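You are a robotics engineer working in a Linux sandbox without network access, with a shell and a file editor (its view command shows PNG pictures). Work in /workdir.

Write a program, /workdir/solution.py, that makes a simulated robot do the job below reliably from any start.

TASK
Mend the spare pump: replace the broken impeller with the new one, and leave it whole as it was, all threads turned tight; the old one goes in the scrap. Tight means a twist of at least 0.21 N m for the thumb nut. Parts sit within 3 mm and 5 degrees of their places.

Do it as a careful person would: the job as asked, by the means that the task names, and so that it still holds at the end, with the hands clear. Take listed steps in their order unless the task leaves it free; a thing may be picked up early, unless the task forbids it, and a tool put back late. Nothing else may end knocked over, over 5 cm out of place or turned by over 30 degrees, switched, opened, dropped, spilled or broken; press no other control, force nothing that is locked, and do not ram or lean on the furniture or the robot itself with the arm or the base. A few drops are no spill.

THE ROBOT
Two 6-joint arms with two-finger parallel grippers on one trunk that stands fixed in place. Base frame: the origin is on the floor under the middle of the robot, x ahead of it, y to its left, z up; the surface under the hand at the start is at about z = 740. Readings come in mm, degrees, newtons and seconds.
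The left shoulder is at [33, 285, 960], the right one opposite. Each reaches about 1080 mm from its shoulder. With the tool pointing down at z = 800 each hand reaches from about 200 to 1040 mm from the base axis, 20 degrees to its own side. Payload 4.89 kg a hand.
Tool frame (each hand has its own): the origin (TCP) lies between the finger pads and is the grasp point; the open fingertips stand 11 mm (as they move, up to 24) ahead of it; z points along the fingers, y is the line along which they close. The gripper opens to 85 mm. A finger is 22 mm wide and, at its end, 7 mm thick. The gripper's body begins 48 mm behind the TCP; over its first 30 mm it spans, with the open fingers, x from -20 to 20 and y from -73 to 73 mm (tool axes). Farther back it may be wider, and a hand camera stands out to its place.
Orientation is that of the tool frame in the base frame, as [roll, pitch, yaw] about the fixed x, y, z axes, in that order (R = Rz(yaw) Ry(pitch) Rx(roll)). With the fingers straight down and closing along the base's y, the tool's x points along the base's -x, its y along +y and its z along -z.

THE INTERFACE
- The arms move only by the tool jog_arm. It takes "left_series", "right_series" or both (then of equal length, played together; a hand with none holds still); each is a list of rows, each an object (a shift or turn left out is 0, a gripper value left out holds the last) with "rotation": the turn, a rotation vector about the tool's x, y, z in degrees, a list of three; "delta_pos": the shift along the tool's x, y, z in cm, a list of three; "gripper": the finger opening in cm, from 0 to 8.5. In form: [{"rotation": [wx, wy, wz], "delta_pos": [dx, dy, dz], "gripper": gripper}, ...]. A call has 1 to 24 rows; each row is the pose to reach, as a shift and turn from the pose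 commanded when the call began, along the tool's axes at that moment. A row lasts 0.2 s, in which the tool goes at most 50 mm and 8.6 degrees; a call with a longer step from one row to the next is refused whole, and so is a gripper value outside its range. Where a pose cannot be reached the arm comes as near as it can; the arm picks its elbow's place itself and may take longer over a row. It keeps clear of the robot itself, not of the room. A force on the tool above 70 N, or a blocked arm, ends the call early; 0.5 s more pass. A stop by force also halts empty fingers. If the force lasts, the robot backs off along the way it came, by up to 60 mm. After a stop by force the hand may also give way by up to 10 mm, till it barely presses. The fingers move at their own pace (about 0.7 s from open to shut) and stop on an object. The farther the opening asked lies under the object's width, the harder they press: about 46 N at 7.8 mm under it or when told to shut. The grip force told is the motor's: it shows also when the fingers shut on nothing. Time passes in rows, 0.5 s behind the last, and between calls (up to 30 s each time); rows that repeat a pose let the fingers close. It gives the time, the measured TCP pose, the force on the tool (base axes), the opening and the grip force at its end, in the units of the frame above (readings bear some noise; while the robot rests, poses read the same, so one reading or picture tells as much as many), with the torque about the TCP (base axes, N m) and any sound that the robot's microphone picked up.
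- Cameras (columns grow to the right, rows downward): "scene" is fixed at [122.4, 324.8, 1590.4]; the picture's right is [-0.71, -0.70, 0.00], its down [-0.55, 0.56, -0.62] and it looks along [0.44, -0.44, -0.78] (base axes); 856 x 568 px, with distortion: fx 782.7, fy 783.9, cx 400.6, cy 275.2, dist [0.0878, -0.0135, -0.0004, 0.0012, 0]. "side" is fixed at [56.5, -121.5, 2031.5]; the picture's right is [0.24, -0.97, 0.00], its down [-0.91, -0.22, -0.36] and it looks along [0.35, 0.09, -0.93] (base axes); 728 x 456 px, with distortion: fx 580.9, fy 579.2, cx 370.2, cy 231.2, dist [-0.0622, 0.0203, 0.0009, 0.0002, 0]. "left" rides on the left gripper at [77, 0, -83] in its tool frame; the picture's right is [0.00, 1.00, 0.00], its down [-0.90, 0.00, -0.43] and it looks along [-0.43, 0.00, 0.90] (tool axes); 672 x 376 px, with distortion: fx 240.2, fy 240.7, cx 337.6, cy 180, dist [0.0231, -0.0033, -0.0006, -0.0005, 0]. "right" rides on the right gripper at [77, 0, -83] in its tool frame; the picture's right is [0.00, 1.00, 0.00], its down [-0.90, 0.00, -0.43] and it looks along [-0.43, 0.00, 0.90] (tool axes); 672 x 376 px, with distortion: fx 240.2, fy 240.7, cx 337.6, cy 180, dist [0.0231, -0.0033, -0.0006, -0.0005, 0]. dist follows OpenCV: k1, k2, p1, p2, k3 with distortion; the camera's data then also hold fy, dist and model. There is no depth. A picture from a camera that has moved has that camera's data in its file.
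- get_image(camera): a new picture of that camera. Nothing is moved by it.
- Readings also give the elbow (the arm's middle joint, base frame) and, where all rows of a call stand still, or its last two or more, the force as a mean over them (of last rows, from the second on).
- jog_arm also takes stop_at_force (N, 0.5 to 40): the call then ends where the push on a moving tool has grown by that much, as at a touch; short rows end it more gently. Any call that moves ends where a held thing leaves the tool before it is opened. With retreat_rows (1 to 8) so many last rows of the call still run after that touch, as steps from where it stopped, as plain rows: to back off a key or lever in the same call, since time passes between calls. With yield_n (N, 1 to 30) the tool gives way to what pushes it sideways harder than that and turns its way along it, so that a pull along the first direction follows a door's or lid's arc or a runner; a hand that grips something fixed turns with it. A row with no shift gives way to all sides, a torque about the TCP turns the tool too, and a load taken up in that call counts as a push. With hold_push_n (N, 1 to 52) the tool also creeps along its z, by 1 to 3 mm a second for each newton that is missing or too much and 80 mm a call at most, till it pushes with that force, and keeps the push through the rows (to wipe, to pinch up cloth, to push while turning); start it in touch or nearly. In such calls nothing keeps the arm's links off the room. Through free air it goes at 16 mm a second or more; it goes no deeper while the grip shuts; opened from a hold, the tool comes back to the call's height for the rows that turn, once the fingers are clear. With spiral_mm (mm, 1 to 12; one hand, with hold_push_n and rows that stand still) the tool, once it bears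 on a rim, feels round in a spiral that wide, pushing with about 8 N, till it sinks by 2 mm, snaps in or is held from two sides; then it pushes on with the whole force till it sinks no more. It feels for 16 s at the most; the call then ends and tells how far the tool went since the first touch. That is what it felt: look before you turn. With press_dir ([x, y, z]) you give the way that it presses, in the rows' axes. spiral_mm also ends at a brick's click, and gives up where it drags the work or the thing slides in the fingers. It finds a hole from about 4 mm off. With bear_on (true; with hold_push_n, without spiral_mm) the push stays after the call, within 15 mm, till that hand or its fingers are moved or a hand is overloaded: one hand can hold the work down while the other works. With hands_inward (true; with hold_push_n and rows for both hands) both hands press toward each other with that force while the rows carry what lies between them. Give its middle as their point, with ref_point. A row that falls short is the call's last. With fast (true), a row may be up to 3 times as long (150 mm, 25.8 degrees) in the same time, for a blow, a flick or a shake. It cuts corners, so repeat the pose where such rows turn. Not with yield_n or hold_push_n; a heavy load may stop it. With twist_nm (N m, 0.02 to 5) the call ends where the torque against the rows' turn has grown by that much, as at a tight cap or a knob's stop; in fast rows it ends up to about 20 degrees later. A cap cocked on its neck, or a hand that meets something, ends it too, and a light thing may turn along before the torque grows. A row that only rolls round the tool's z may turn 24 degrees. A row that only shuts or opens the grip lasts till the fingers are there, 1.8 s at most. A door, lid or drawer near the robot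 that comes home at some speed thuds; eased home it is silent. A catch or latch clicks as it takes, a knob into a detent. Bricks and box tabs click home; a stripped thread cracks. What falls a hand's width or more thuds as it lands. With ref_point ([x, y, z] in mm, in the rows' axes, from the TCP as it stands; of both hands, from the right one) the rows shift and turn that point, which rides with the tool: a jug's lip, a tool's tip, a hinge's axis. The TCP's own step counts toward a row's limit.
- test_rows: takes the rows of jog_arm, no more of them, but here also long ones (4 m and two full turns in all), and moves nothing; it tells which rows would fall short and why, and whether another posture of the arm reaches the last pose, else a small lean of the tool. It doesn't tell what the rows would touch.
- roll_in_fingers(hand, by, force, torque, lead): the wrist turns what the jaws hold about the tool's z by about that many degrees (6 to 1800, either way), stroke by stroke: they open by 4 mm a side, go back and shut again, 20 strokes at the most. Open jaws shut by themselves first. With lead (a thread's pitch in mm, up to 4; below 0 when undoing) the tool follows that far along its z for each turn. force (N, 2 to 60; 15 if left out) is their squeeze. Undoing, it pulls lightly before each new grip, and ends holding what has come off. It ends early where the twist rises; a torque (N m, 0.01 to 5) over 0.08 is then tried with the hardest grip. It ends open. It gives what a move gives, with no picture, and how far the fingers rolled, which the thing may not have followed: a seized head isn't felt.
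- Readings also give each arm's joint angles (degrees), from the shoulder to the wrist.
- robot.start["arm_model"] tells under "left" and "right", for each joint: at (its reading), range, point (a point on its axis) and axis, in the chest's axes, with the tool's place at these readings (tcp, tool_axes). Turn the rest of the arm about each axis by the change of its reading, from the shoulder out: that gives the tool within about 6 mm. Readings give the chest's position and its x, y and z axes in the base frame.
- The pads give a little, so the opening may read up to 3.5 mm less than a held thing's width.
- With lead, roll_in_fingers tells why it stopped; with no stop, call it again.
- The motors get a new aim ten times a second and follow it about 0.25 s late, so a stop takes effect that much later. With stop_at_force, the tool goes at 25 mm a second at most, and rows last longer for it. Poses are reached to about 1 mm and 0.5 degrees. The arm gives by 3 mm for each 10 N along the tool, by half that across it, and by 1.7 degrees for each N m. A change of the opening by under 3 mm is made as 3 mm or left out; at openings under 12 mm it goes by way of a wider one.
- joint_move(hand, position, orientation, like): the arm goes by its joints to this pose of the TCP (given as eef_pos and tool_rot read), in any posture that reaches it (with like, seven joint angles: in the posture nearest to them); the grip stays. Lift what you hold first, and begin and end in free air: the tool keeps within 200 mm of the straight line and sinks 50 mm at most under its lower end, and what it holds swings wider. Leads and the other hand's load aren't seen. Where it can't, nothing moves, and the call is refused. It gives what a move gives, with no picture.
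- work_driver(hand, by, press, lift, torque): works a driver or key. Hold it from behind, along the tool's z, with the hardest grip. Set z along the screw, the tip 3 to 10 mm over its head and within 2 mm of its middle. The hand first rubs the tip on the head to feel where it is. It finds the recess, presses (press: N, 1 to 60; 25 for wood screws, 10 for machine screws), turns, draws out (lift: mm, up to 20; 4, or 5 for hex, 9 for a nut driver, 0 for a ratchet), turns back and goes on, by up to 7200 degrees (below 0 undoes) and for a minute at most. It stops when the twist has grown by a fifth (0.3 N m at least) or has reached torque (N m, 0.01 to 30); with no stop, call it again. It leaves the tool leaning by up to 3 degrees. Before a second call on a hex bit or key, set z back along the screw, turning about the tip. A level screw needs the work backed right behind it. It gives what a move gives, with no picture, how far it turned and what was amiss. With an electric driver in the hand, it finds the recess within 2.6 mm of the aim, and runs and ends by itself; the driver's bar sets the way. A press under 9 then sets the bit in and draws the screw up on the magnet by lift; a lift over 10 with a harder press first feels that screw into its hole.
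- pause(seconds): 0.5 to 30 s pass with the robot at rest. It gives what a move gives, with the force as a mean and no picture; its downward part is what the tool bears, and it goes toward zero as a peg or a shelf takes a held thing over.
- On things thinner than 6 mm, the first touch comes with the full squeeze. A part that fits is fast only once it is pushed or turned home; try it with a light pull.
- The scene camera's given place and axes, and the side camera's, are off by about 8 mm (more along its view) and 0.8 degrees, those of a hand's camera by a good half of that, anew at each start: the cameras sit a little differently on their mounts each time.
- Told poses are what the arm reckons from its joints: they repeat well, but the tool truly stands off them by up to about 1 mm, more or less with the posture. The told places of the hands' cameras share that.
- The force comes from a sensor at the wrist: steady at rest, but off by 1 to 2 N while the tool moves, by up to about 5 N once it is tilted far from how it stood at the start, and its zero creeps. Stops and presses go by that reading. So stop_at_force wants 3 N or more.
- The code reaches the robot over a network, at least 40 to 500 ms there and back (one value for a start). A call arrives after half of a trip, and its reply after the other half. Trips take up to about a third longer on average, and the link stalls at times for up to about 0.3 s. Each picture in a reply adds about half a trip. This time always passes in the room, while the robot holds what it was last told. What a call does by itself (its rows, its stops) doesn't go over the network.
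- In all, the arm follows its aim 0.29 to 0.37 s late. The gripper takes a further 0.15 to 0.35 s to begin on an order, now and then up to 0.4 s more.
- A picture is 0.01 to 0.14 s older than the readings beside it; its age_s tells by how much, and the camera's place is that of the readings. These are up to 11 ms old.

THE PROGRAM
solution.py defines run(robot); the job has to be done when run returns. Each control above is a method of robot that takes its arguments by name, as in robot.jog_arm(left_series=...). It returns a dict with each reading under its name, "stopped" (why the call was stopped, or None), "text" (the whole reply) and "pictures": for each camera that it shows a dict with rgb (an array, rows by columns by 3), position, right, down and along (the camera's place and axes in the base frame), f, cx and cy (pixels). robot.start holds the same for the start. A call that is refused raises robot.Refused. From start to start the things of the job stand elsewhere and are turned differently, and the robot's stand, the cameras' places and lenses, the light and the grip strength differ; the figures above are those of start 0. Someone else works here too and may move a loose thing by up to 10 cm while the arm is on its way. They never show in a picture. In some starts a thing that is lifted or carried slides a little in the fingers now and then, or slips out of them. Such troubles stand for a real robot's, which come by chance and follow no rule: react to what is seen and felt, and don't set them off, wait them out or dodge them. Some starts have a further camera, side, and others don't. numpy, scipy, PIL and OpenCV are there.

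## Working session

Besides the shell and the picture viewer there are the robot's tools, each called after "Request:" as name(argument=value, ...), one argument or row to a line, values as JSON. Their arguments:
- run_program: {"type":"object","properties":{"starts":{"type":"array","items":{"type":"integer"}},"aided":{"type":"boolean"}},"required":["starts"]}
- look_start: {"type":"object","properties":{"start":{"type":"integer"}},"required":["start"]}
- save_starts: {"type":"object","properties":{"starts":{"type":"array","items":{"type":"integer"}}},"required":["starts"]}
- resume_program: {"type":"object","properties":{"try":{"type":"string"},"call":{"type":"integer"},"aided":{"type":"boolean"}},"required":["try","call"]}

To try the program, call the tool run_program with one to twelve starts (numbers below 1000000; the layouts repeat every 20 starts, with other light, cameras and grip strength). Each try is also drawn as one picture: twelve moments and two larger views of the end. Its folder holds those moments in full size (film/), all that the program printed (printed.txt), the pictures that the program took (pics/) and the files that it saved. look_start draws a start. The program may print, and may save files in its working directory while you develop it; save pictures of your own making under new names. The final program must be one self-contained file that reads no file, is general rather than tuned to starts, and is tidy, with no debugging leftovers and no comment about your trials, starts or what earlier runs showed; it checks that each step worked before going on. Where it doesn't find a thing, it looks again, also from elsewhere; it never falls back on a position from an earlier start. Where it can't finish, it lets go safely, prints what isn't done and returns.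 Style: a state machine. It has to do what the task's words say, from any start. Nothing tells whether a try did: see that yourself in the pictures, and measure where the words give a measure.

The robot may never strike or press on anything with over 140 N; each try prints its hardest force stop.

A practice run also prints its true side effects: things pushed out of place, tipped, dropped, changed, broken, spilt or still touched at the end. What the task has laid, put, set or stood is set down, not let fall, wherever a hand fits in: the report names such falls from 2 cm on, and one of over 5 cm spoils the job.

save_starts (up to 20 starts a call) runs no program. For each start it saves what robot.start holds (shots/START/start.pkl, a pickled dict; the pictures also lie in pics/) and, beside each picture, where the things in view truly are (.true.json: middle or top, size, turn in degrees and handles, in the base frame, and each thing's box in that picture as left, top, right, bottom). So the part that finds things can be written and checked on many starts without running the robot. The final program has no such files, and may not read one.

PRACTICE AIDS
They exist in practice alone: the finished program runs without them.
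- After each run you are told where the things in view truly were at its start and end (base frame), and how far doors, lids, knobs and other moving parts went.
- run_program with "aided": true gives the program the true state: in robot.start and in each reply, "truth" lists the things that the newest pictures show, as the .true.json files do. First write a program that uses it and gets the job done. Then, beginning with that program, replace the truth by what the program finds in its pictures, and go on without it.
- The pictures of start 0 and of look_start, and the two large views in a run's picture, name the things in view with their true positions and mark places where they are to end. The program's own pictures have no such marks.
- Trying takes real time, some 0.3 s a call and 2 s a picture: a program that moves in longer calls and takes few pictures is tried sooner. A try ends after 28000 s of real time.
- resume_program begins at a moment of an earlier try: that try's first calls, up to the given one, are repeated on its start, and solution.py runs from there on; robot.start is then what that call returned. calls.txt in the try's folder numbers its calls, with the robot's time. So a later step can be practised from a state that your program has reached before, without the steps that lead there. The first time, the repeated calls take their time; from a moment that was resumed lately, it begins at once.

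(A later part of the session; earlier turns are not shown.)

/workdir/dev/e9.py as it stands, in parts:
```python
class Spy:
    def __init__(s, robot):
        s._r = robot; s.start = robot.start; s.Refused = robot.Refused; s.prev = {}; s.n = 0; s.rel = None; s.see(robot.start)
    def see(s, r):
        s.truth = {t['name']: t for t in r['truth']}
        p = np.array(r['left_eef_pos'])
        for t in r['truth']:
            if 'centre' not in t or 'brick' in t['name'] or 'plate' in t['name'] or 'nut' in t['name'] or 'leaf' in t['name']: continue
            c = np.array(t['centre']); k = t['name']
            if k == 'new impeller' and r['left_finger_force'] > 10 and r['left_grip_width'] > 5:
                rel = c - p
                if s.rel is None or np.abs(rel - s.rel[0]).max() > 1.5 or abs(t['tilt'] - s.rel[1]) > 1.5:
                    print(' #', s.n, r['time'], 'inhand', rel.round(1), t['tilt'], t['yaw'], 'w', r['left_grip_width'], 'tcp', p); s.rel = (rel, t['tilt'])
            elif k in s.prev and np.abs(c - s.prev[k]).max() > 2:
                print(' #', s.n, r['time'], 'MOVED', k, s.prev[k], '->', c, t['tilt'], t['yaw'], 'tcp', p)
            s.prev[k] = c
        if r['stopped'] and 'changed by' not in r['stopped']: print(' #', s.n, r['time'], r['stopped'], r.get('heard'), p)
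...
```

Request:
run_program(
  starts=[0,1,2,3,4,5,6,7,8,9],
  aided=true,
)

```text
start 0: the program crashed; ended at 3 s after 2 calls; force stops 0; side effects: none; picture: runs/010_start0/film.png
truly, at the start (base frame, mm): new impeller middle [575.0, 165.0, 754.0], turned 178.0 degrees; pump cover middle [520.0, 10.0, 890.0], turned -90.0 degrees; intake strainer middle [520.0, 10.0, 897.0], turned -90.0 degrees; thumb nut middle [520.0, 66.0, 907.0], turned -90.0 degrees; thumb nut middle [520.0, -46.0, 907.0], turned -90.0 degrees; scrap top [525.0, -182.0, 744.0], turned -107.0 degrees; scrap tray middle [525.0, -182.0, 752.0], turned -107.0 degrees; red two-by-two brick middle [541.0, -299.0, 752.0], turned 91.0 degrees; black round brick middle [536.0, -354.0, 752.0], turned 87.0 degrees; white two-by-two building plate middle [426.0, -303.0, 745.0], turned 91.0 degrees; yellow two-by-ten building plate middle [483.0, -367.0, 745.0], turned -88.0 degrees; black round brick middle [425.0, -361.0, 752.0], turned 85.0 degrees; leaflet middle [760.0, -80.0, 873.0], turned -89.0 degrees; green two-by-four brick middle [368.0, -318.0, 752.0], turned -89.0 degrees; black two-by-two brick middle [543.0, -405.0, 752.0], turned 92.0 degrees; blue two-by-two sloped brick middle [425.0, -419.0, 752.0], turned -89.0 degrees
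truly, at the end (base frame, mm): new impeller middle [575.0, 165.0, 754.0], turned 178.0 degrees; pump cover middle [520.0, 10.0, 890.0], turned -90.0 degrees; intake strainer middle [520.0, 10.0, 897.0], turned -90.0 degrees; thumb nut middle [520.0, 66.0, 907.0], turned -90.0 degrees; thumb nut middle [520.0, -46.0, 907.0], turned -90.0 degrees; scrap top [525.0, -182.0, 744.0], turned -107.0 degrees; leaflet middle [760.0, -80.0, 873.0], turned -89.0 degrees; scrap tray middle [525.0, -182.0, 752.0], turned -107.0 degrees; red two-by-two brick middle [541.0, -299.0, 752.0], turned 91.0 degrees; black round brick middle [536.0, -354.0, 752.0], turned 87.0 degrees; white two-by-two building plate middle [426.0, -303.0, 745.0], turned 91.0 degrees; yellow two-by-ten building plate middle [483.0, -367.0, 745.0], turned -88.0 degrees; black round brick middle [425.0, -361.0, 752.0], turned 85.0 degrees; green two-by-four brick middle [368.0, -318.0, 752.0], turned -89.0 degrees; black two-by-two brick middle [543.0, -405.0, 752.0], turned 92.0 degrees; blue two-by-two sloped brick middle [425.0, -419.0, 752.0], turned -89.0 degrees
Traceback (most recent call last):
  File "solution.py", line 93, in run
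    if a == 0: L.pic()
               ~~~~~^^
  File "solution.py", line 57, in pic
    r = s.robot.get_image(camera=cam or s.side)
  File "solution.py", line 82, in f
    r = getattr(s._r, name)(**kw); s.n += 1; s.see(r); return r
                                             ~~~~~^^^
  File "solution.py", line 68, in see
    p = np.array(r['left_eef_pos'])
                 ~^^^^^^^^^^^^^^^^
KeyError: 'left_eef_pos'

start 1: the program crashed; ended at 2 s after 2 calls; force stops 0; side effects: none; picture: runs/010_start1/film.png
truly, at the start (base frame, mm): new impeller middle [551.0, 175.0, 754.0], turned -36.0 degrees; pump cover middle [420.0, 10.0, 890.0], turned -90.0 degrees; intake strainer middle [420.0, 10.0, 897.0], turned -90.0 degrees; thumb nut middle [420.0, 66.0, 907.0], turned -90.0 degrees; thumb nut middle [420.0, -46.0, 907.0], turned -90.0 degrees; scrap top [462.0, -186.0, 744.0], turned -94.0 degrees; leaflet middle [657.0, -170.0, 873.0], turned -88.0 degrees; red two-by-two brick middle [441.0, -299.0, 752.0], turned 91.0 degrees; black round brick middle [437.0, -354.0, 752.0], turned 87.0 degrees; black two-by-two brick middle [443.0, -405.0, 752.0], turned 92.0 degrees; scrap tray middle [462.0, -186.0, 752.0], turned -94.0 degrees; leaflet middle [886.0, -295.0, 873.0], turned 90.0 degrees; yellow two-by-two brick middle [445.0, -461.0, 752.0], turned -89.0 degrees; yellow two-by-ten building plate middle [384.0, -367.0, 745.0], turned -88.0 degrees; black round brick middle [325.0, -361.0, 752.0], turned 85.0 degrees; white two-by-two building plate middle [326.0, -303.0, 745.0], turned 91.0 degrees
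truly, at the end (base frame, mm): new impeller middle [551.0, 175.0, 754.0], turned -36.0 degrees; pump cover middle [420.0, 10.0, 890.0], turned -90.0 degrees; intake strainer middle [420.0, 10.0, 897.0], turned -90.0 degrees; thumb nut middle [420.0, 66.0, 907.0], turned -90.0 degrees; thumb nut middle [420.0, -46.0, 907.0], turned -90.0 degrees; scrap top [462.0, -186.0, 744.0], turned -94.0 degrees; leaflet middle [657.0, -170.0, 873.0], turned -88.0 degrees; red two-by-two brick middle [441.0, -299.0, 752.0], turned 91.0 degrees; black round brick middle [437.0, -354.0, 752.0], turned 87.0 degrees; black two-by-two brick middle [443.0, -405.0, 752.0], turned 92.0 degrees; scrap tray middle [462.0, -186.0, 752.0], turned -94.0 degrees; leaflet middle [886.0, -295.0, 873.0], turned 90.0 degrees; yellow two-by-two brick middle [445.0, -461.0, 752.0], turned -89.0 degrees; yellow two-by-ten building plate middle [384.0, -367.0, 745.0], turned -88.0 degrees; black round brick middle [325.0, -361.0, 752.0], turned 85.0 degrees; white two-by-two building plate middle [326.0, -303.0, 745.0], turned 91.0 degrees
Traceback (most recent call last):
  File "solution.py", line 93, in run
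    if a == 0: L.pic()
               ~~~~~^^
  File "solution.py", line 57, in pic
    r = s.robot.get_image(camera=cam or s.side)
  File "solution.py", line 82, in f
    r = getattr(s._r, name)(**kw); s.n += 1; s.see(r); return r
                                             ~~~~~^^^
  File "solution.py", line 68, in see
    p = np.array(r['left_eef_pos'])
                 ~^^^^^^^^^^^^^^^^
KeyError: 'left_eef_pos'

start 2: the program crashed; ended at 3 s after 2 calls; force stops 0; side effects: none; picture: runs/010_start2/film.png
truly, at the start (base frame, mm): new impeller middle [311.0, 188.0, 754.0], turned 123.0 degrees; pump cover middle [420.0, 10.0, 890.0], turned -90.0 degrees; intake strainer middle [420.0, 10.0, 897.0], turned -90.0 degrees; thumb nut middle [420.0, 66.0, 907.0], turned -90.0 degrees; thumb nut middle [420.0, -46.0, 907.0], turned -90.0 degrees; scrap top [484.0, -190.0, 744.0], turned -92.0 degrees; leaflet middle [666.0, -135.0, 873.0], turned -89.0 degrees; scrap tray middle [484.0, -190.0, 752.0], turned -92.0 degrees; red two-by-two brick middle [441.0, -299.0, 752.0], turned 91.0 degrees; black round brick middle [436.0, -354.0, 752.0], turned 87.0 degrees; black two-by-two brick middle [443.0, -405.0, 752.0], turned 92.0 degrees; yellow two-by-ten building plate middle [383.0, -367.0, 745.0], turned -88.0 degrees; white two-by-two building plate middle [326.0, -303.0, 745.0], turned 91.0 degrees; black round brick middle [325.0, -361.0, 752.0], turned 85.0 degrees; yellow two-by-two brick middle [445.0, -462.0, 752.0], turned -89.0 degrees; green two-by-four brick middle [268.0, -318.0, 752.0], turned -89.0 degrees
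truly, at the end (base frame, mm): new impeller middle [311.0, 188.0, 754.0], turned 123.0 degrees; pump cover middle [420.0, 10.0, 890.0], turned -90.0 degrees; intake strainer middle [420.0, 10.0, 897.0], turned -90.0 degrees; thumb nut middle [420.0, 66.0, 907.0], turned -90.0 degrees; thumb nut middle [420.0, -46.0, 907.0], turned -90.0 degrees; scrap top [484.0, -190.0, 744.0], turned -92.0 degrees; leaflet middle [666.0, -135.0, 873.0], turned -89.0 degrees; scrap tray middle [484.0, -190.0, 752.0], turned -92.0 degrees; red two-by-two brick middle [441.0, -299.0, 752.0], turned 91.0 degrees; black round brick middle [436.0, -354.0, 752.0], turned 87.0 degrees; black two-by-two brick middle [443.0, -405.0, 752.0], turned 92.0 degrees; yellow two-by-ten building plate middle [383.0, -367.0, 745.0], turned -88.0 degrees; white two-by-two building plate middle [326.0, -303.0, 745.0], turned 91.0 degrees; black round brick middle [325.0, -361.0, 752.0], turned 85.0 degrees; yellow two-by-two brick middle [445.0, -462.0, 752.0], turned -89.0 degrees; green two-by-four brick middle [268.0, -318.0, 752.0], turned -89.0 degrees
Traceback (most recent call last):
  File "solution.py", line 93, in run
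    if a == 0: L.pic()
               ~~~~~^^
  File "solution.py", line 57, in pic
    r = s.robot.get_image(camera=cam or s.side)
  File "solution.py", line 82, in f
    r = getattr(s._r, name)(**kw); s.n += 1; s.see(r); return r
                                             ~~~~~^^^
  File "solution.py", line 68, in see
    p = np.array(r['left_eef_pos'])
                 ~^^^^^^^^^^^^^^^^
KeyError: 'left_eef_pos'

start 3: the program crashed; ended at 3 s after 2 calls; force stops 0; side effects: none; picture: runs/010_start3/film.png
truly, at the start (base frame, mm): new impeller middle [483.0, 197.0, 754.0], turned 68.0 degrees; pump cover middle [420.0, 10.0, 890.0], turned -90.0 degrees; intake strainer middle [420.0, 10.0, 897.0], turned -90.0 degrees; thumb nut middle [420.0, 66.0, 907.0], turned -90.0 degrees; thumb nut middle [420.0, -46.0, 907.0], turned -90.0 degrees; scrap top [380.0, -199.0, 744.0], turned -86.0 degrees; leaflet middle [658.0, -209.0, 873.0], turned -88.0 degrees; red two-by-two brick middle [441.0, -299.0, 752.0], turned 91.0 degrees; scrap tray middle [380.0, -199.0, 752.0], turned -86.0 degrees
truly, at the end (base frame, mm): new impeller middle [483.0, 197.0, 754.0], turned 68.0 degrees; pump cover middle [420.0, 10.0, 890.0], turned -90.0 degrees; intake strainer middle [420.0, 10.0, 897.0], turned -90.0 degrees; thumb nut middle [420.0, 66.0, 907.0], turned -90.0 degrees; thumb nut middle [420.0, -46.0, 907.0], turned -90.0 degrees; scrap top [380.0, -199.0, 744.0], turned -86.0 degrees; leaflet middle [658.0, -209.0, 873.0], turned -88.0 degrees; scrap tray middle [380.0, -199.0, 752.0], turned -86.0 degrees; red two-by-two brick middle [441.0, -299.0, 752.0], turned 91.0 degrees
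Traceback (most recent call last):
  File "solution.py", line 93, in run
    if a == 0: L.pic()
               ~~~~~^^
  File "solution.py", line 57, in pic
    r = s.robot.get_image(camera=cam or s.side)
  File "solution.py", line 82, in f
    r = getattr(s._r, name)(**kw); s.n += 1; s.see(r); return r
                                             ~~~~~^^^
  File "solution.py", line 68, in see
    p = np.array(r['left_eef_pos'])
                 ~^^^^^^^^^^^^^^^^
KeyError: 'left_eef_pos'

start 4: the program crashed; ended at 3 s after 2 calls; force stops 0; side effects: none; picture: runs/010_start4/film.png
truly, at the start (base frame, mm): new impeller middle [468.0, 265.0, 754.0], turned -158.0 degrees; pump cover middle [470.0, 60.0, 890.0], turned -90.0 degrees; intake strainer middle [470.0, 60.0, 897.0], turned -90.0 degrees; thumb nut middle [470.0, 116.0, 907.0], turned -90.0 degrees; thumb nut middle [470.0, 4.0, 907.0], turned -90.0 degrees; scrap top [465.0, -135.0, 744.0], turned -80.0 degrees; leaflet middle [712.0, -15.0, 873.0], turned -87.0 degrees; red two-by-two brick middle [491.0, -249.0, 752.0], turned 91.0 degrees
truly, at the end (base frame, mm): new impeller middle [468.0, 265.0, 754.0], turned -158.0 degrees; pump cover middle [470.0, 60.0, 890.0], turned -90.0 degrees; intake strainer middle [470.0, 60.0, 897.0], turned -90.0 degrees; thumb nut middle [470.0, 116.0, 907.0], turned -90.0 degrees; thumb nut middle [470.0, 4.0, 907.0], turned -90.0 degrees; scrap top [465.0, -135.0, 744.0], turned -80.0 degrees; leaflet middle [712.0, -15.0, 873.0], turned -87.0 degrees; scrap tray middle [465.0, -135.0, 752.0], turned -80.0 degrees; red two-by-two brick middle [491.0, -249.0, 752.0], turned 91.0 degrees
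Traceback (most recent call last):
  File "solution.py", line 93, in run
    if a == 0: L.pic()
               ~~~~~^^
  File "solution.py", line 57, in pic
    r = s.robot.get_image(camera=cam or s.side)
  File "solution.py", line 82, in f
    r = getattr(s._r, name)(**kw); s.n += 1; s.see(r); return r
                                             ~~~~~^^^
  File "solution.py", line 68, in see
    p = np.array(r['left_eef_pos'])
                 ~^^^^^^^^^^^^^^^^
KeyError: 'left_eef_pos'

start 5: the program crashed; ended at 2 s after 2 calls; force stops 0; side effects: none; picture: runs/010_start5/film.png
truly, at the start (base frame, mm): new impeller middle [498.0, 176.0, 754.0], turned -32.0 degrees; pump cover middle [420.0, 10.0, 890.0], turned -90.0 degrees; intake strainer middle [420.0, 10.0, 897.0], turned -90.0 degrees; thumb nut middle [420.0, 66.0, 907.0], turned -90.0 degrees; thumb nut middle [420.0, -46.0, 907.0], turned -90.0 degrees; scrap top [433.0, -192.0, 744.0], turned -96.0 degrees; leaflet middle [654.0, -128.0, 873.0], turned -90.0 degrees; red two-by-two brick middle [441.0, -299.0, 752.0], turned 91.0 degrees; scrap tray middle [433.0, -192.0, 752.0], turned -96.0 degrees; black round brick middle [436.0, -354.0, 752.0], turned 87.0 degrees
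truly, at the end (base frame, mm): new impeller middle [498.0, 176.0, 754.0], turned -32.0 degrees; pump cover middle [420.0, 10.0, 890.0], turned -90.0 degrees; intake strainer middle [420.0, 10.0, 897.0], turned -90.0 degrees; thumb nut middle [420.0, 66.0, 907.0], turned -90.0 degrees; thumb nut middle [420.0, -46.0, 907.0], turned -90.0 degrees; scrap top [433.0, -192.0, 744.0], turned -96.0 degrees; leaflet middle [654.0, -128.0, 873.0], turned -90.0 degrees; scrap tray middle [433.0, -192.0, 752.0], turned -96.0 degrees; red two-by-two brick middle [441.0, -299.0, 752.0], turned 91.0 degrees; black round brick middle [436.0, -354.0, 752.0], turned 87.0 degrees
Traceback (most recent call last):
  File "solution.py", line 93, in run
    if a == 0: L.pic()
               ~~~~~^^
  File "solution.py", line 57, in pic
    r = s.robot.get_image(camera=cam or s.side)
  File "solution.py", line 82, in f
    r = getattr(s._r, name)(**kw); s.n += 1; s.see(r); return r
                                             ~~~~~^^^
  File "solution.py", line 68, in see
    p = np.array(r['left_eef_pos'])
                 ~^^^^^^^^^^^^^^^^
KeyError: 'left_eef_pos'

start 6: the program crashed; ended at 2 s after 2 calls; force stops 0; side effects: none; picture: runs/010_start6/film.png
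truly, at the start (base frame, mm): new impeller middle [478.0, 233.0, 754.0], turned -176.0 degrees; pump cover middle [520.0, 10.0, 890.0], turned -90.0 degrees; intake strainer middle [520.0, 10.0, 897.0], turned -90.0 degrees; thumb nut middle [520.0, 66.0, 907.0], turned -90.0 degrees; thumb nut middle [520.0, -46.0, 907.0], turned -90.0 degrees; scrap top [543.0, -190.0, 744.0], turned -104.0 degrees; leaflet middle [750.0, -88.0, 873.0], turned -89.0 degrees; red two-by-two brick middle [541.0, -299.0, 752.0], turned 91.0 degrees; scrap tray middle [543.0, -190.0, 752.0], turned -104.0 degrees; black round brick middle [536.0, -354.0, 752.0], turned 87.0 degrees; black two-by-two brick middle [543.0, -405.0, 752.0], turned 92.0 degrees; yellow two-by-ten building plate middle [483.0, -367.0, 745.0], turned -88.0 degrees; white two-by-two building plate middle [426.0, -303.0, 745.0], turned 91.0 degrees; black round brick middle [425.0, -361.0, 752.0], turned 85.0 degrees; yellow two-by-two brick middle [545.0, -462.0, 752.0], turned -89.0 degrees
truly, at the end (base frame, mm): new impeller middle [478.0, 233.0, 754.0], turned -176.0 degrees; pump cover middle [520.0, 10.0, 890.0], turned -90.0 degrees; intake strainer middle [520.0, 10.0, 897.0], turned -90.0 degrees; thumb nut middle [520.0, 66.0, 907.0], turned -90.0 degrees; thumb nut middle [520.0, -46.0, 907.0], turned -90.0 degrees; scrap top [543.0, -190.0, 744.0], turned -104.0 degrees; leaflet middle [750.0, -88.0, 873.0], turned -89.0 degrees; red two-by-two brick middle [541.0, -299.0, 752.0], turned 91.0 degrees; scrap tray middle [543.0, -190.0, 752.0], turned -104.0 degrees; black round brick middle [536.0, -354.0, 752.0], turned 87.0 degrees; black two-by-two brick middle [543.0, -405.0, 752.0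], turned 92.0 degrees; yellow two-by-ten building plate middle [483.0, -367.0, 745.0], turned -88.0 degrees; white two-by-two building plate middle [426.0, -303.0, 745.0], turned 91.0 degrees; black round brick middle [425.0, -361.0, 752.0], turned 85.0 degrees; yellow two-by-two brick middle [545.0, -462.0, 752.0], turned -89.0 degrees
Traceback (most recent call last):
  File "solution.py", line 93, in run
    if a == 0: L.pic()
               ~~~~~^^
  File "solution.py", line 57, in pic
    r = s.robot.get_image(camera=cam or s.side)
  File "solution.py", line 82, in f
    r = getattr(s._r, name)(**kw); s.n += 1; s.see(r); return r
                                             ~~~~~^^^
  File "solution.py", line 68, in see
    p = np.array(r['left_eef_pos'])
                 ~^^^^^^^^^^^^^^^^
KeyError: 'left_eef_pos'

start 7: the program crashed; ended at 2 s after 2 calls; force stops 0; side effects: none; picture: runs/010_start7/film.png
truly, at the start (base frame, mm): new impeller middle [417.0, 152.0, 754.0], turned 136.0 degrees; pump cover middle [420.0, -40.0, 890.0], turned -90.0 degrees; intake strainer middle [420.0, -40.0, 897.0], turned -90.0 degrees; thumb nut middle [420.0, 16.0, 907.0], turned -90.0 degrees; thumb nut middle [420.0, -96.0, 907.0], turned -90.0 degrees; scrap top [438.0, -224.0, 744.0], turned -169.0 degrees; leaflet middle [655.0, -141.0, 873.0], turned -90.0 degrees; red two-by-two brick middle [441.0, -349.0, 752.0], turned 91.0 degrees; black round brick middle [437.0, -404.0, 752.0], turned 87.0 degrees; black two-by-two brick middle [443.0, -455.0, 752.0], turned 92.0 degrees; yellow two-by-two brick middle [445.0, -511.0, 752.0], turned -89.0 degrees; leaflet middle [886.0, -345.0, 873.0], turned 90.0 degrees; yellow two-by-ten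 building plate middle [384.0, -417.0, 745.0], turned -88.0 degrees; scrap tray middle [438.0, -224.0, 752.0], turned -169.0 degrees
truly, at the end (base frame, mm): new impeller middle [417.0, 152.0, 754.0], turned 136.0 degrees; pump cover middle [420.0, -40.0, 890.0], turned -90.0 degrees; intake strainer middle [420.0, -40.0, 897.0], turned -90.0 degrees; thumb nut middle [420.0, 16.0, 907.0], turned -90.0 degrees; thumb nut middle [420.0, -96.0, 907.0], turned -90.0 degrees; scrap top [438.0, -224.0, 744.0], turned -169.0 degrees; leaflet middle [655.0, -141.0, 873.0], turned -90.0 degrees; scrap tray middle [438.0, -224.0, 752.0], turned -169.0 degrees; red two-by-two brick middle [441.0, -349.0, 752.0], turned 91.0 degrees; black round brick middle [437.0, -404.0, 752.0], turned 87.0 degrees; black two-by-two brick middle [443.0, -455.0, 752.0], turned 92.0 degrees; yellow two-by-two brick middle [445.0, -511.0, 752.0], turned -89.0 degrees; leaflet middle [886.0, -345.0, 873.0], turned 90.0 degrees; yellow two-by-ten building plate middle [384.0, -417.0, 745.0], turned -88.0 degrees
Traceback (most recent call last):
  File "solution.py", line 93, in run
    if a == 0: L.pic()
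               ~~~~~^^
  File "solution.py", line 57, in pic
    r = s.robot.get_image(camera=cam or s.side)
  File "solution.py", line 82, in f
    r = getattr(s._r, name)(**kw); s.n += 1; s.see(r); return r
                                             ~~~~~^^^
  File "solution.py", line 68, in see
    p = np.array(r['left_eef_pos'])
                 ~^^^^^^^^^^^^^^^^
KeyError: 'left_eef_pos'

start 8: the program crashed; ended at 3 s after 2 calls; force stops 0; side effects: none; picture: runs/010_start8/film.png
truly, at the start (base frame, mm): new impeller middle [389.0, 25.0, 754.0], turned 69.0 degrees; pump cover middle [520.0, -90.0, 890.0], turned -90.0 degrees; intake strainer middle [520.0, -90.0, 897.0], turned -90.0 degrees; thumb nut middle [520.0, -34.0, 907.0], turned -90.0 degrees; thumb nut middle [520.0, -146.0, 907.0], turned -90.0 degrees; scrap top [460.0, -287.0, 744.0], turned -67.0 degrees; red two-by-two brick middle [541.0, -399.0, 752.0], turned 91.0 degrees; black round brick middle [536.0, -454.0, 752.0], turned 87.0 degrees; leaflet middle [760.0, -267.0, 873.0], turned -90.0 degrees; black two-by-two brick middle [543.0, -505.0, 752.0], turned 92.0 degrees; yellow two-by-ten building plate middle [483.0, -467.0, 745.0], turned -88.0 degrees; black round brick middle [425.0, -461.0, 752.0], turned 85.0 degrees; white two-by-two building plate middle [426.0, -403.0, 745.0], turned 91.0 degrees; yellow two-by-two brick middle [545.0, -562.0, 752.0], turned -89.0 degrees; scrap tray middle [460.0, -287.0, 752.0], turned -67.0 degrees; blue two-by-two sloped brick middle [425.0, -519.0, 752.0], turned -89.0 degrees
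truly, at the end (base frame, mm): new impeller middle [389.0, 25.0, 754.0], turned 69.0 degrees; pump cover middle [520.0, -90.0, 890.0], turned -90.0 degrees; intake strainer middle [520.0, -90.0, 897.0], turned -90.0 degrees; thumb nut middle [520.0, -34.0, 907.0], turned -90.0 degrees; thumb nut middle [520.0, -146.0, 907.0], turned -90.0 degrees; scrap top [460.0, -287.0, 744.0], turned -67.0 degrees; scrap tray middle [460.0, -287.0, 752.0], turned -67.0 degrees; red two-by-two brick middle [541.0, -399.0, 752.0], turned 91.0 degrees; black round brick middle [536.0, -454.0, 752.0], turned 87.0 degrees; leaflet middle [760.0, -267.0, 873.0], turned -90.0 degrees; black two-by-two brick middle [543.0, -505.0, 752.0], turned 92.0 degrees; yellow two-by-ten building plate middle [483.0, -467.0, 745.0], turned -88.0 degrees; black round brick middle [425.0, -461.0, 752.0], turned 85.0 degrees; white two-by-two building plate middle [426.0, -403.0, 745.0], turned 91.0 degrees; yellow two-by-two brick middle [545.0, -562.0, 752.0], turned -89.0 degrees; blue two-by-two sloped brick middle [425.0, -519.0, 752.0], turned -89.0 degrees
Traceback (most recent call last):
  File "solution.py", line 93, in run
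    if a == 0: L.pic()
               ~~~~~^^
  File "solution.py", line 57, in pic
    r = s.robot.get_image(camera=cam or s.side)
  File "solution.py", line 82, in f
    r = getattr(s._r, name)(**kw); s.n += 1; s.see(r); return r
                                             ~~~~~^^^
  File "solution.py", line 68, in see
    p = np.array(r['left_eef_pos'])
                 ~^^^^^^^^^^^^^^^^
KeyError: 'left_eef_pos'

start 9: the program crashed; ended at 2 s after 2 calls; force stops 0; side effects: none; picture: runs/010_start9/film.png
truly, at the start (base frame, mm): new impeller middle [481.0, 158.0, 754.0], turned 134.0 degrees; pump cover middle [420.0, 10.0, 890.0], turned -90.0 degrees; intake strainer middle [420.0, 10.0, 897.0], turned -90.0 degrees; thumb nut middle [420.0, 66.0, 907.0], turned -90.0 degrees; thumb nut middle [420.0, -46.0, 907.0], turned -90.0 degrees; scrap top [437.0, -183.0, 744.0], turned -100.0 degrees; leaflet middle [671.0, -118.0, 873.0], turned -89.0 degrees; red two-by-two brick middle [441.0, -299.0, 752.0], turned 91.0 degrees; black round brick middle [436.0, -354.0, 752.0], turned 87.0 degrees; scrap tray middle [437.0, -183.0, 752.0], turned -100.0 degrees
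truly, at the end (base frame, mm): new impeller middle [481.0, 158.0, 754.0], turned 134.0 degrees; pump cover middle [420.0, 10.0, 890.0], turned -90.0 degrees; intake strainer middle [420.0, 10.0, 897.0], turned -90.0 degrees; thumb nut middle [420.0, 66.0, 907.0], turned -90.0 degrees; thumb nut middle [420.0, -46.0, 907.0], turned -90.0 degrees; scrap top [437.0, -183.0, 744.0], turned -100.0 degrees; leaflet middle [671.0, -118.0, 873.0], turned -89.0 degrees; scrap tray middle [437.0, -183.0, 752.0], turned -100.0 degrees; red two-by-two brick middle [441.0, -299.0, 752.0], turned 91.0 degrees; black round brick middle [436.0, -354.0, 752.0], turned 87.0 degrees
Traceback (most recent call last):
  File "solution.py", line 93, in run
    if a == 0: L.pic()
               ~~~~~^^
  File "solution.py", line 57, in pic
    r = s.robot.get_image(camera=cam or s.side)
  File "solution.py", line 82, in f
    r = getattr(s._r, name)(**kw); s.n += 1; s.see(r); return r
                                             ~~~~~^^^
  File "solution.py", line 68, in see
    p = np.array(r['left_eef_pos'])
                 ~^^^^^^^^^^^^^^^^
KeyError: 'left_eef_pos'
```

```bash
cd /workdir; sed -i "s/        s.truth = {t\['name'\]: t for t in r\['truth'\]}/        s.truth = {**getattr(s, '_t', {}), **{t['name']: t for t in r['truth']}}; s._t = s.truth\n        if 'left_eef_pos' not in r: return/; s/s._r = robot; s.start/s._t = {}; s._r = robot; s.start/" dev/e9.py; cat dev/base.py dev/e9.py > solution.py
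```

```text
(no output)
```

Request:
run_program(
  starts=[0,5],
  aided=true,
)

```text
start 0: the program ran to its end; ended at 74 s after 51 calls; force stops 0; side effects: none; picture: runs/011_start0/film.png
truly, at the start (base frame, mm): new impeller middle [575.0, 165.0, 754.0], turned 178.0 degrees; pump cover middle [520.0, 10.0, 890.0], turned -90.0 degrees; intake strainer middle [520.0, 10.0, 897.0], turned -90.0 degrees; thumb nut middle [520.0, 66.0, 907.0], turned -90.0 degrees; thumb nut middle [520.0, -46.0, 907.0], turned -90.0 degrees; scrap top [525.0, -182.0, 744.0], turned -107.0 degrees; scrap tray middle [525.0, -182.0, 752.0], turned -107.0 degrees; red two-by-two brick middle [541.0, -299.0, 752.0], turned 91.0 degrees; black round brick middle [536.0, -354.0, 752.0], turned 87.0 degrees; white two-by-two building plate middle [426.0, -303.0, 745.0], turned 91.0 degrees; yellow two-by-ten building plate middle [483.0, -367.0, 745.0], turned -88.0 degrees; black round brick middle [425.0, -361.0, 752.0], turned 85.0 degrees; leaflet middle [760.0, -80.0, 873.0], turned -89.0 degrees; green two-by-four brick middle [368.0, -318.0, 752.0], turned -89.0 degrees; black two-by-two brick middle [543.0, -405.0, 752.0], turned 92.0 degrees; blue two-by-two sloped brick middle [425.0, -419.0, 752.0], turned -89.0 degrees
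truly, at the end (base frame, mm): new impeller middle [420.0, 180.0, 754.0], turned 169.0 degrees; pump cover middle [520.0, 10.0, 890.0], turned -90.0 degrees; intake strainer middle [520.0, 10.0, 897.0], turned -90.0 degrees; thumb nut middle [520.0, 66.0, 907.0], turned -90.0 degrees; thumb nut middle [520.0, -46.0, 907.0], turned -90.0 degrees; scrap top [525.0, -182.0, 744.0], turned -107.0 degrees; scrap tray middle [525.0, -182.0, 752.0], turned -107.0 degrees; red two-by-two brick middle [541.0, -299.0, 752.0], turned 91.0 degrees; black round brick middle [536.0, -354.0, 752.0], turned 87.0 degrees; white two-by-two building plate middle [426.0, -303.0, 745.0], turned 91.0 degrees; yellow two-by-ten building plate middle [483.0, -367.0, 745.0], turned -88.0 degrees; black round brick middle [425.0, -361.0, 752.0], turned 85.0 degrees; leaflet middle [760.0, -80.0, 873.0], turned -89.0 degrees; green two-by-four brick middle [368.0, -318.0, 752.0], turned -89.0 degrees; black two-by-two brick middle [543.0, -405.0, 752.0], turned 92.0 degrees; blue two-by-two sloped brick middle [425.0, -419.0, 752.0], turned -89.0 degrees
 # 5 7.6 inhand [  0.   -0.1 -23.1] 0 178.0 w 20.6 tcp [575.  164.1 778.1]
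 # 22 32.4 inhand [ -0.3  -0.1 -23.1] 0 177.0 w 20.6 tcp [421.3 180.1 778.1]
 # 39 56.9 inhand [ -0.3  -0.2 -23.5] 0 177.0 w 20.6 tcp [420.3 180.2 778.5]

start 5: the program ran to its end; ended at 65 s after 51 calls; force stops 0; side effects: none; picture: runs/011_start5/film.png
truly, at the start (base frame, mm): new impeller middle [498.0, 176.0, 754.0], turned -32.0 degrees; pump cover middle [420.0, 10.0, 890.0], turned -90.0 degrees; intake strainer middle [420.0, 10.0, 897.0], turned -90.0 degrees; thumb nut middle [420.0, 66.0, 907.0], turned -90.0 degrees; thumb nut middle [420.0, -46.0, 907.0], turned -90.0 degrees; scrap top [433.0, -192.0, 744.0], turned -96.0 degrees; leaflet middle [654.0, -128.0, 873.0], turned -90.0 degrees; red two-by-two brick middle [441.0, -299.0, 752.0], turned 91.0 degrees; scrap tray middle [433.0, -192.0, 752.0], turned -96.0 degrees; black round brick middle [436.0, -354.0, 752.0], turned 87.0 degrees
truly, at the end (base frame, mm): new impeller middle [320.0, 179.0, 754.0], turned -29.0 degrees; pump cover middle [420.0, 10.0, 890.0], turned -90.0 degrees; intake strainer middle [420.0, 10.0, 897.0], turned -90.0 degrees; thumb nut middle [420.0, 66.0, 907.0], turned -90.0 degrees; thumb nut middle [420.0, -46.0, 907.0], turned -90.0 degrees; scrap top [433.0, -192.0, 744.0], turned -96.0 degrees; scrap tray middle [433.0, -192.0, 752.0], turned -96.0 degrees; leaflet middle [654.0, -128.0, 873.0], turned -90.0 degrees; red two-by-two brick middle [441.0, -299.0, 752.0], turned 91.0 degrees; black round brick middle [436.0, -354.0, 752.0], turned 87.0 degrees
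 # 5 6.6 inhand [  0.1   0.1 -23. ] 0 -32.0 w 20.3 tcp [497.9 175.9 778. ]
 # 22 28.8 inhand [  0.4   0.1 -23.5] 0 -31.0 w 20.3 tcp [320.6 179.9 778.5]
 # 39 49.9 inhand [  0.    0.2 -23.4] 0 -30.0 w 20.3 tcp [321.  179.8 778.4]
```

Request:
run_program(
  starts=[3,4,9,11,14,15,17,19],
  aided=true,
)

```text
start 3: the program ran to its end; ended at 82 s after 53 calls; force stops 0; side effects: none; picture: runs/012_start3/film.png
truly, at the start (base frame, mm): new impeller middle [483.0, 197.0, 754.0], turned 68.0 degrees; pump cover middle [420.0, 10.0, 890.0], turned -90.0 degrees; intake strainer middle [420.0, 10.0, 897.0], turned -90.0 degrees; thumb nut middle [420.0, 66.0, 907.0], turned -90.0 degrees; thumb nut middle [420.0, -46.0, 907.0], turned -90.0 degrees; scrap top [380.0, -199.0, 744.0], turned -86.0 degrees; leaflet middle [658.0, -209.0, 873.0], turned -88.0 degrees; red two-by-two brick middle [441.0, -299.0, 752.0], turned 91.0 degrees; scrap tray middle [380.0, -199.0, 752.0], turned -86.0 degrees
truly, at the end (base frame, mm): new impeller middle [320.0, 181.0, 754.0], turned 67.0 degrees; pump cover middle [420.0, 10.0, 890.0], turned -90.0 degrees; intake strainer middle [420.0, 10.0, 897.0], turned -90.0 degrees; thumb nut middle [420.0, 66.0, 907.0], turned -90.0 degrees; thumb nut middle [420.0, -46.0, 907.0], turned -90.0 degrees; scrap top [380.0, -199.0, 744.0], turned -86.0 degrees; leaflet middle [658.0, -209.0, 873.0], turned -88.0 degrees; scrap tray middle [380.0, -199.0, 752.0], turned -86.0 degrees; red two-by-two brick middle [441.0, -299.0, 752.0], turned 91.0 degrees
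 # 5 7.9 inhand [  0.2   0.3 -23.3] 0 68.0 w 19.2 tcp [482.8 196.7 778.3]
 # 22 34.5 inhand [  0.1   0.5 -23.2] 0 68.0 w 19.2 tcp [319.9 179.5 778.2]
 # 37 56.6 MOVED new impeller [320. 180. 754.] -> [278. 143. 754.] 0 67.0 tcp [320.3 180.2 805.1]
 # 41 63.5 inhand [ -0.1   0.1 -24. ] 0 67.0 w 19.2 tcp [278.1 142.9 778. ]

start 4: the program ran to its end; ended at 75 s after 43 calls; force stops 0; side effects: none; picture: runs/012_start4/film.png
truly, at the start (base frame, mm): new impeller middle [468.0, 265.0, 754.0], turned -158.0 degrees; pump cover middle [470.0, 60.0, 890.0], turned -90.0 degrees; intake strainer middle [470.0, 60.0, 897.0], turned -90.0 degrees; thumb nut middle [470.0, 116.0, 907.0], turned -90.0 degrees; thumb nut middle [470.0, 4.0, 907.0], turned -90.0 degrees; scrap top [465.0, -135.0, 744.0], turned -80.0 degrees; leaflet middle [712.0, -15.0, 873.0], turned -87.0 degrees; red two-by-two brick middle [491.0, -249.0, 752.0], turned 91.0 degrees
truly, at the end (base frame, mm): new impeller middle [370.0, 231.0, 754.0], turned -158.0 degrees; pump cover middle [470.0, 60.0, 890.0], turned -90.0 degrees; intake strainer middle [470.0, 60.0, 897.0], turned -90.0 degrees; thumb nut middle [470.0, 116.0, 907.0], turned -90.0 degrees; thumb nut middle [470.0, 4.0, 907.0], turned -90.0 degrees; scrap top [465.0, -135.0, 744.0], turned -80.0 degrees; scrap tray middle [465.0, -135.0, 752.0], turned -80.0 degrees; leaflet middle [712.0, -15.0, 873.0], turned -87.0 degrees; red two-by-two brick middle [491.0, -249.0, 752.0], turned 91.0 degrees
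 # 5 8.7 inhand [ -0.4   0.1 -23.1] 0 -158.0 w 19.5 tcp [468.4 264.9 778.1]
 # 22 38.8 inhand [  0.4   0.4 -23.3] 0 -158.0 w 19.2 tcp [369.6 230.6 778.3]
 # 24 42.0 MOVED new impeller [371. 232. 766.] -> [373. 231. 754.] 0 -158.0 tcp [370.  230.9 830.5]
 # 24 42.0 stopped in row 2 (left hand): the held thing left the tool; the commanded pose is now the measured one None [370.  230.9 830.5]
 # 31 53.2 inhand [ -0.2   0.7 -23.5] 0 -158.0 w 19.2 tcp [373.2 231.3 778.5]

start 9: the program ran to its end; ended at 70 s after 51 calls; force stops 0; side effects: none; picture: runs/012_start9/film.png
truly, at the start (base frame, mm): new impeller middle [481.0, 158.0, 754.0], turned 134.0 degrees; pump cover middle [420.0, 10.0, 890.0], turned -90.0 degrees; intake strainer middle [420.0, 10.0, 897.0], turned -90.0 degrees; thumb nut middle [420.0, 66.0, 907.0], turned -90.0 degrees; thumb nut middle [420.0, -46.0, 907.0], turned -90.0 degrees; scrap top [437.0, -183.0, 744.0], turned -100.0 degrees; leaflet middle [671.0, -118.0, 873.0], turned -89.0 degrees; red two-by-two brick middle [441.0, -299.0, 752.0], turned 91.0 degrees; black round brick middle [436.0, -354.0, 752.0], turned 87.0 degrees; scrap tray middle [437.0, -183.0, 752.0], turned -100.0 degrees
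truly, at the end (base frame, mm): new impeller middle [320.0, 181.0, 754.0], turned 130.0 degrees; pump cover middle [420.0, 10.0, 890.0], turned -90.0 degrees; intake strainer middle [420.0, 10.0, 897.0], turned -90.0 degrees; thumb nut middle [420.0, 66.0, 907.0], turned -90.0 degrees; thumb nut middle [420.0, -46.0, 907.0], turned -90.0 degrees; scrap top [437.0, -183.0, 744.0], turned -100.0 degrees; scrap tray middle [437.0, -183.0, 752.0], turned -100.0 degrees; leaflet middle [671.0, -118.0, 873.0], turned -89.0 degrees; red two-by-two brick middle [441.0, -299.0, 752.0], turned 91.0 degrees; black round brick middle [436.0, -354.0, 752.0], turned 87.0 degrees
 # 5 7.3 inhand [ -0.5  -0.4 -24.6] 0 132.0 w 20.8 tcp [481.5 157.4 778.6]
 # 22 31.0 inhand [ -0.4   0.  -23.5] 0 131.0 w 20.8 tcp [319.4 180.  778.5]
 # 39 53.6 inhand [ -0.2   0.3 -24.5] 0 131.0 w 20.8 tcp [321.2 179.7 778.5]

start 11: the program ran to its end; ended at 77 s after 51 calls; force stops 0; side effects: none; picture: runs/012_start11/film.png
truly, at the start (base frame, mm): new impeller middle [294.0, 179.0, 754.0], turned -14.0 degrees; pump cover middle [420.0, 10.0, 890.0], turned -90.0 degrees; intake strainer middle [420.0, 10.0, 897.0], turned -90.0 degrees; thumb nut middle [420.0, 66.0, 907.0], turned -90.0 degrees; thumb nut middle [420.0, -46.0, 907.0], turned -90.0 degrees; scrap top [417.0, -178.0, 744.0], turned -72.0 degrees; leaflet middle [664.0, -146.0, 873.0], turned -91.0 degrees; red two-by-two brick middle [441.0, -299.0, 752.0], turned 91.0 degrees; scrap tray middle [417.0, -178.0, 752.0], turned -72.0 degrees; black round brick middle [436.0, -354.0, 752.0], turned 87.0 degrees; black two-by-two brick middle [443.0, -405.0, 752.0], turned 92.0 degrees; yellow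 two-by-ten building plate middle [383.0, -367.0, 745.0], turned -88.0 degrees
truly, at the end (base frame, mm): new impeller middle [321.0, 180.0, 754.0], turned -16.0 degrees; pump cover middle [420.0, 10.0, 890.0], turned -90.0 degrees; intake strainer middle [420.0, 10.0, 897.0], turned -90.0 degrees; thumb nut middle [420.0, 66.0, 907.0], turned -90.0 degrees; thumb nut middle [420.0, -46.0, 907.0], turned -90.0 degrees; scrap top [417.0, -178.0, 744.0], turned -72.0 degrees; leaflet middle [664.0, -146.0, 873.0], turned -91.0 degrees; scrap tray middle [417.0, -178.0, 752.0], turned -72.0 degrees; red two-by-two brick middle [441.0, -299.0, 752.0], turned 91.0 degrees; black round brick middle [436.0, -354.0, 752.0], turned 87.0 degrees; black two-by-two brick middle [443.0, -405.0, 752.0], turned 92.0 degrees; yellow two-by-ten building plate middle [383.0, -367.0, 745.0], turned -88.0 degrees
 # 5 8.3 inhand [ -0.3   0.4 -23.4] 0 -14.0 w 20.3 tcp [294.3 178.6 778.4]
 # 22 33.4 inhand [ -0.2  -0.4 -24. ] 0 -15.0 w 20.3 tcp [319.2 180.4 778. ]
 # 39 58.5 inhand [  0.    0.4 -23.4] 0 -16.0 w 20.0 tcp [319.  179.6 778.4]

start 14: the program ran to its end; ended at 84 s after 53 calls; force stops 0; side effects: none; picture: runs/012_start14/film.png
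truly, at the start (base frame, mm): new impeller middle [475.0, 193.0, 754.0], turned 9.0 degrees; pump cover middle [420.0, 10.0, 890.0], turned -90.0 degrees; intake strainer middle [420.0, 10.0, 897.0], turned -90.0 degrees; thumb nut middle [420.0, 66.0, 907.0], turned -90.0 degrees; thumb nut middle [420.0, -46.0, 907.0], turned -90.0 degrees; scrap top [378.0, -176.0, 744.0], turned -90.0 degrees; leaflet middle [665.0, -66.0, 873.0], turned -89.0 degrees; red two-by-two brick middle [441.0, -299.0, 752.0], turned 91.0 degrees; black round brick middle [436.0, -354.0, 752.0], turned 87.0 degrees; black two-by-two brick middle [443.0, -405.0, 752.0], turned 92.0 degrees
truly, at the end (base frame, mm): new impeller middle [319.0, 180.0, 754.0], turned 11.0 degrees; pump cover middle [420.0, 10.0, 890.0], turned -90.0 degrees; intake strainer middle [420.0, 10.0, 897.0], turned -90.0 degrees; thumb nut middle [420.0, 66.0, 907.0], turned -90.0 degrees; thumb nut middle [420.0, -46.0, 907.0], turned -90.0 degrees; scrap top [378.0, -176.0, 744.0], turned -90.0 degrees; scrap tray middle [378.0, -176.0, 752.0], turned -90.0 degrees; leaflet middle [665.0, -66.0, 873.0], turned -89.0 degrees; red two-by-two brick middle [441.0, -299.0, 752.0], turned 91.0 degrees; black round brick middle [436.0, -354.0, 752.0], turned 87.0 degrees; black two-by-two brick middle [443.0, -405.0, 752.0], turned 92.0 degrees
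 # 5 8.2 inhand [ -0.4  -0.5 -23.4] 0 9.0 w 20.7 tcp [475.4 192.5 778.4]
 # 20 31.4 MOVED new impeller [319. 180. 754.] -> [396. 201. 754.] 0 10.0 tcp [319.6 180.4 805.3]
 # 24 38.5 inhand [  0.5  -0.1 -23.8] 0 10.0 w 20.7 tcp [395.5 201.1 777.8]
 # 41 64.9 inhand [ -1.1   0.  -23.8] 0 10.0 w 20.5 tcp [322.1 180.  777.8]

start 15: the program ran to its end; ended at 83 s after 51 calls; force stops 0; side effects: none; picture: runs/012_start15/film.png
truly, at the start (base frame, mm): new impeller middle [500.0, 185.0, 754.0], turned -158.0 degrees; pump cover middle [420.0, 10.0, 890.0], turned -90.0 degrees; intake strainer middle [420.0, 10.0, 897.0], turned -90.0 degrees; thumb nut middle [420.0, 66.0, 907.0], turned -90.0 degrees; thumb nut middle [420.0, -46.0, 907.0], turned -90.0 degrees; scrap top [471.0, -167.0, 744.0], turned -80.0 degrees; leaflet middle [674.0, -110.0, 873.0], turned -90.0 degrees; red two-by-two brick middle [441.0, -299.0, 752.0], turned 91.0 degrees; scrap tray middle [471.0, -167.0, 752.0], turned -80.0 degrees
truly, at the end (base frame, mm): new impeller middle [320.0, 180.0, 754.0], turned -158.0 degrees; pump cover middle [420.0, 10.0, 890.0], turned -90.0 degrees; intake strainer middle [420.0, 10.0, 897.0], turned -90.0 degrees; thumb nut middle [420.0, 66.0, 907.0], turned -90.0 degrees; thumb nut middle [420.0, -46.0, 907.0], turned -90.0 degrees; scrap top [471.0, -167.0, 744.0], turned -80.0 degrees; leaflet middle [674.0, -110.0, 873.0], turned -90.0 degrees; scrap tray middle [471.0, -167.0, 752.0], turned -80.0 degrees; red two-by-two brick middle [441.0, -299.0, 752.0], turned 91.0 degrees
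 # 5 8.4 inhand [  0.6   0.  -23.5] 0 -158.0 w 19.3 tcp [500.4 185.  778.5]
 # 22 36.3 inhand [ -0.1   0.  -24.3] 0 -158.0 w 19.3 tcp [321.1 180.  778.3]
 # 39 63.0 inhand [  0.   -0.2 -23.4] 0 -158.0 w 19.3 tcp [320.  181.2 778.4]

start 17: the program ran to its end; ended at 74 s after 47 calls; force stops 0; side effects: none; picture: runs/012_start17/film.png
truly, at the start (base frame, mm): new impeller middle [480.0, 186.0, 754.0], turned -109.0 degrees; pump cover middle [420.0, 10.0, 890.0], turned -90.0 degrees; intake strainer middle [420.0, 10.0, 897.0], turned -90.0 degrees; thumb nut middle [420.0, 66.0, 907.0], turned -90.0 degrees; thumb nut middle [420.0, -46.0, 907.0], turned -90.0 degrees; scrap top [467.0, -193.0, 744.0], turned -82.0 degrees; leaflet middle [668.0, -54.0, 873.0], turned -92.0 degrees
truly, at the end (base frame, mm): new impeller middle [322.0, 179.0, 754.0], turned -112.0 degrees; pump cover middle [420.0, 10.0, 890.0], turned -90.0 degrees; intake strainer middle [420.0, 10.0, 897.0], turned -90.0 degrees; thumb nut middle [420.0, 66.0, 907.0], turned -90.0 degrees; thumb nut middle [420.0, -46.0, 907.0], turned -90.0 degrees; scrap top [467.0, -193.0, 744.0], turned -82.0 degrees; leaflet middle [668.0, -54.0, 873.0], turned -92.0 degrees; scrap tray middle [467.0, -193.0, 752.0], turned -82.0 degrees
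 # 3 4.4 MOVED new impeller [480. 186. 754.] -> [563. 217. 755.] 0 -107.0 tcp [480.2 186.2 805. ]
 # 4 6.2 MOVED new impeller [563. 217. 755.] -> [566. 218. 754.] 0 -107.0 tcp [562.4 216.8 900.6]
 # 9 14.8 inhand [ -0.6  -0.1 -23.5] 0 -107.0 w 19.9 tcp [566.6 218.1 778.5]
 # 16 26.1 inhand [ -1.2  -0.3 -25.2] 0 -112.0 w 19.2 tcp [279.2  10.3 850.2]
 # 26 41.9 inhand [ -0.7   0.3 -23.7] 0 -112.0 w 19.2 tcp [320.7 179.7 778.7]
 # 43 68.3 inhand [ -0.4  -0.1 -23.7] 0 -112.0 w 19.2 tcp [320.4 180.1 778.7]
 # 45 70.8 MOVED new impeller [320. 180. 765.] -> [322. 179. 754.] 0 -112.0 tcp [319.7 180.2 830.2]
 # 45 70.8 stopped in row 2 (left hand): the held thing left the tool; the commanded pose is now the measured one None [319.7 180.2 830.2]

start 19: the program ran to its end; ended at 69 s after 51 calls; force stops 0; side effects: none; picture: runs/012_start19/film.png
truly, at the start (base frame, mm): new impeller middle [452.0, 183.0, 754.0], turned -133.0 degrees; pump cover middle [420.0, 10.0, 890.0], turned -90.0 degrees; intake strainer middle [420.0, 10.0, 897.0], turned -90.0 degrees; thumb nut middle [420.0, 66.0, 907.0], turned -90.0 degrees; thumb nut middle [420.0, -46.0, 907.0], turned -90.0 degrees; scrap top [424.0, -183.0, 744.0], turned -93.0 degrees; leaflet middle [660.0, -120.0, 873.0], turned -93.0 degrees; red two-by-two brick middle [441.0, -299.0, 752.0], turned 91.0 degrees; black round brick middle [437.0, -354.0, 752.0], turned 87.0 degrees; black two-by-two brick middle [443.0, -405.0, 752.0], turned 92.0 degrees
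truly, at the end (base frame, mm): new impeller middle [321.0, 180.0, 754.0], turned -127.0 degrees; pump cover middle [420.0, 10.0, 890.0], turned -90.0 degrees; intake strainer middle [420.0, 10.0, 897.0], turned -90.0 degrees; thumb nut middle [420.0, 66.0, 907.0], turned -90.0 degrees; thumb nut middle [420.0, -46.0, 907.0], turned -90.0 degrees; scrap top [424.0, -183.0, 744.0], turned -93.0 degrees; leaflet middle [660.0, -120.0, 873.0], turned -93.0 degrees; scrap tray middle [424.0, -183.0, 752.0], turned -93.0 degrees; red two-by-two brick middle [441.0, -299.0, 752.0], turned 91.0 degrees; black round brick middle [437.0, -354.0, 752.0], turned 87.0 degrees; black two-by-two brick middle [443.0, -405.0, 752.0], turned 92.0 degrees
 # 5 6.9 inhand [  0.2  -0.6 -24.1] 0 -133.0 w 20.9 tcp [451.8 183.6 778.1]
 # 22 30.6 inhand [  0.5  -0.4 -24. ] 0 -133.0 w 20.9 tcp [319.5 180.4 778. ]
 # 39 52.8 inhand [ -0.2  -0.5 -23.9] 0 -130.0 w 20.9 tcp [320.2 179.5 777.9]
```

```bash
cd /workdir; python3 -c "
from PIL import Image
import numpy as np
def c(f,box,s,g=0.6):
    a=np.array(Image.open(f).convert('RGB').crop(box)).astype(float)/255
    im=Image.fromarray((a**g*255).astype('uint8')); return im.resize((int(im.width*s),int(im.height*s)),Image.BICUBIC)
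M=Image.new('RGB',(1600,1130))
M.paste(c('runs/006_start0/pics/111_left.png',(215,155,475,295),3.2),(0,0))
M.paste(c('runs/007_start0/pics/149_left.png',(225,145,465,285),3.2),(835,0))
M.paste(c('runs/002_start0/pics/032_left.png',(250,160,440,280),4.2),(0,450))
M.paste(c('runs/002_start0/pics/026_left.png',(265,70,395,200),4),(805,450))
M.paste(c('runs/007_start0/pics/211_left.png',(310,160,380,220),3.8),(1330,450))
M.paste(c('runs/004_start0/pics/029_left.png',(310,160,380,270),3.8),(1330,690))
M.crop((0,0,1600,1110)).save('v/a.png')
"
```

```text
(no output)
```

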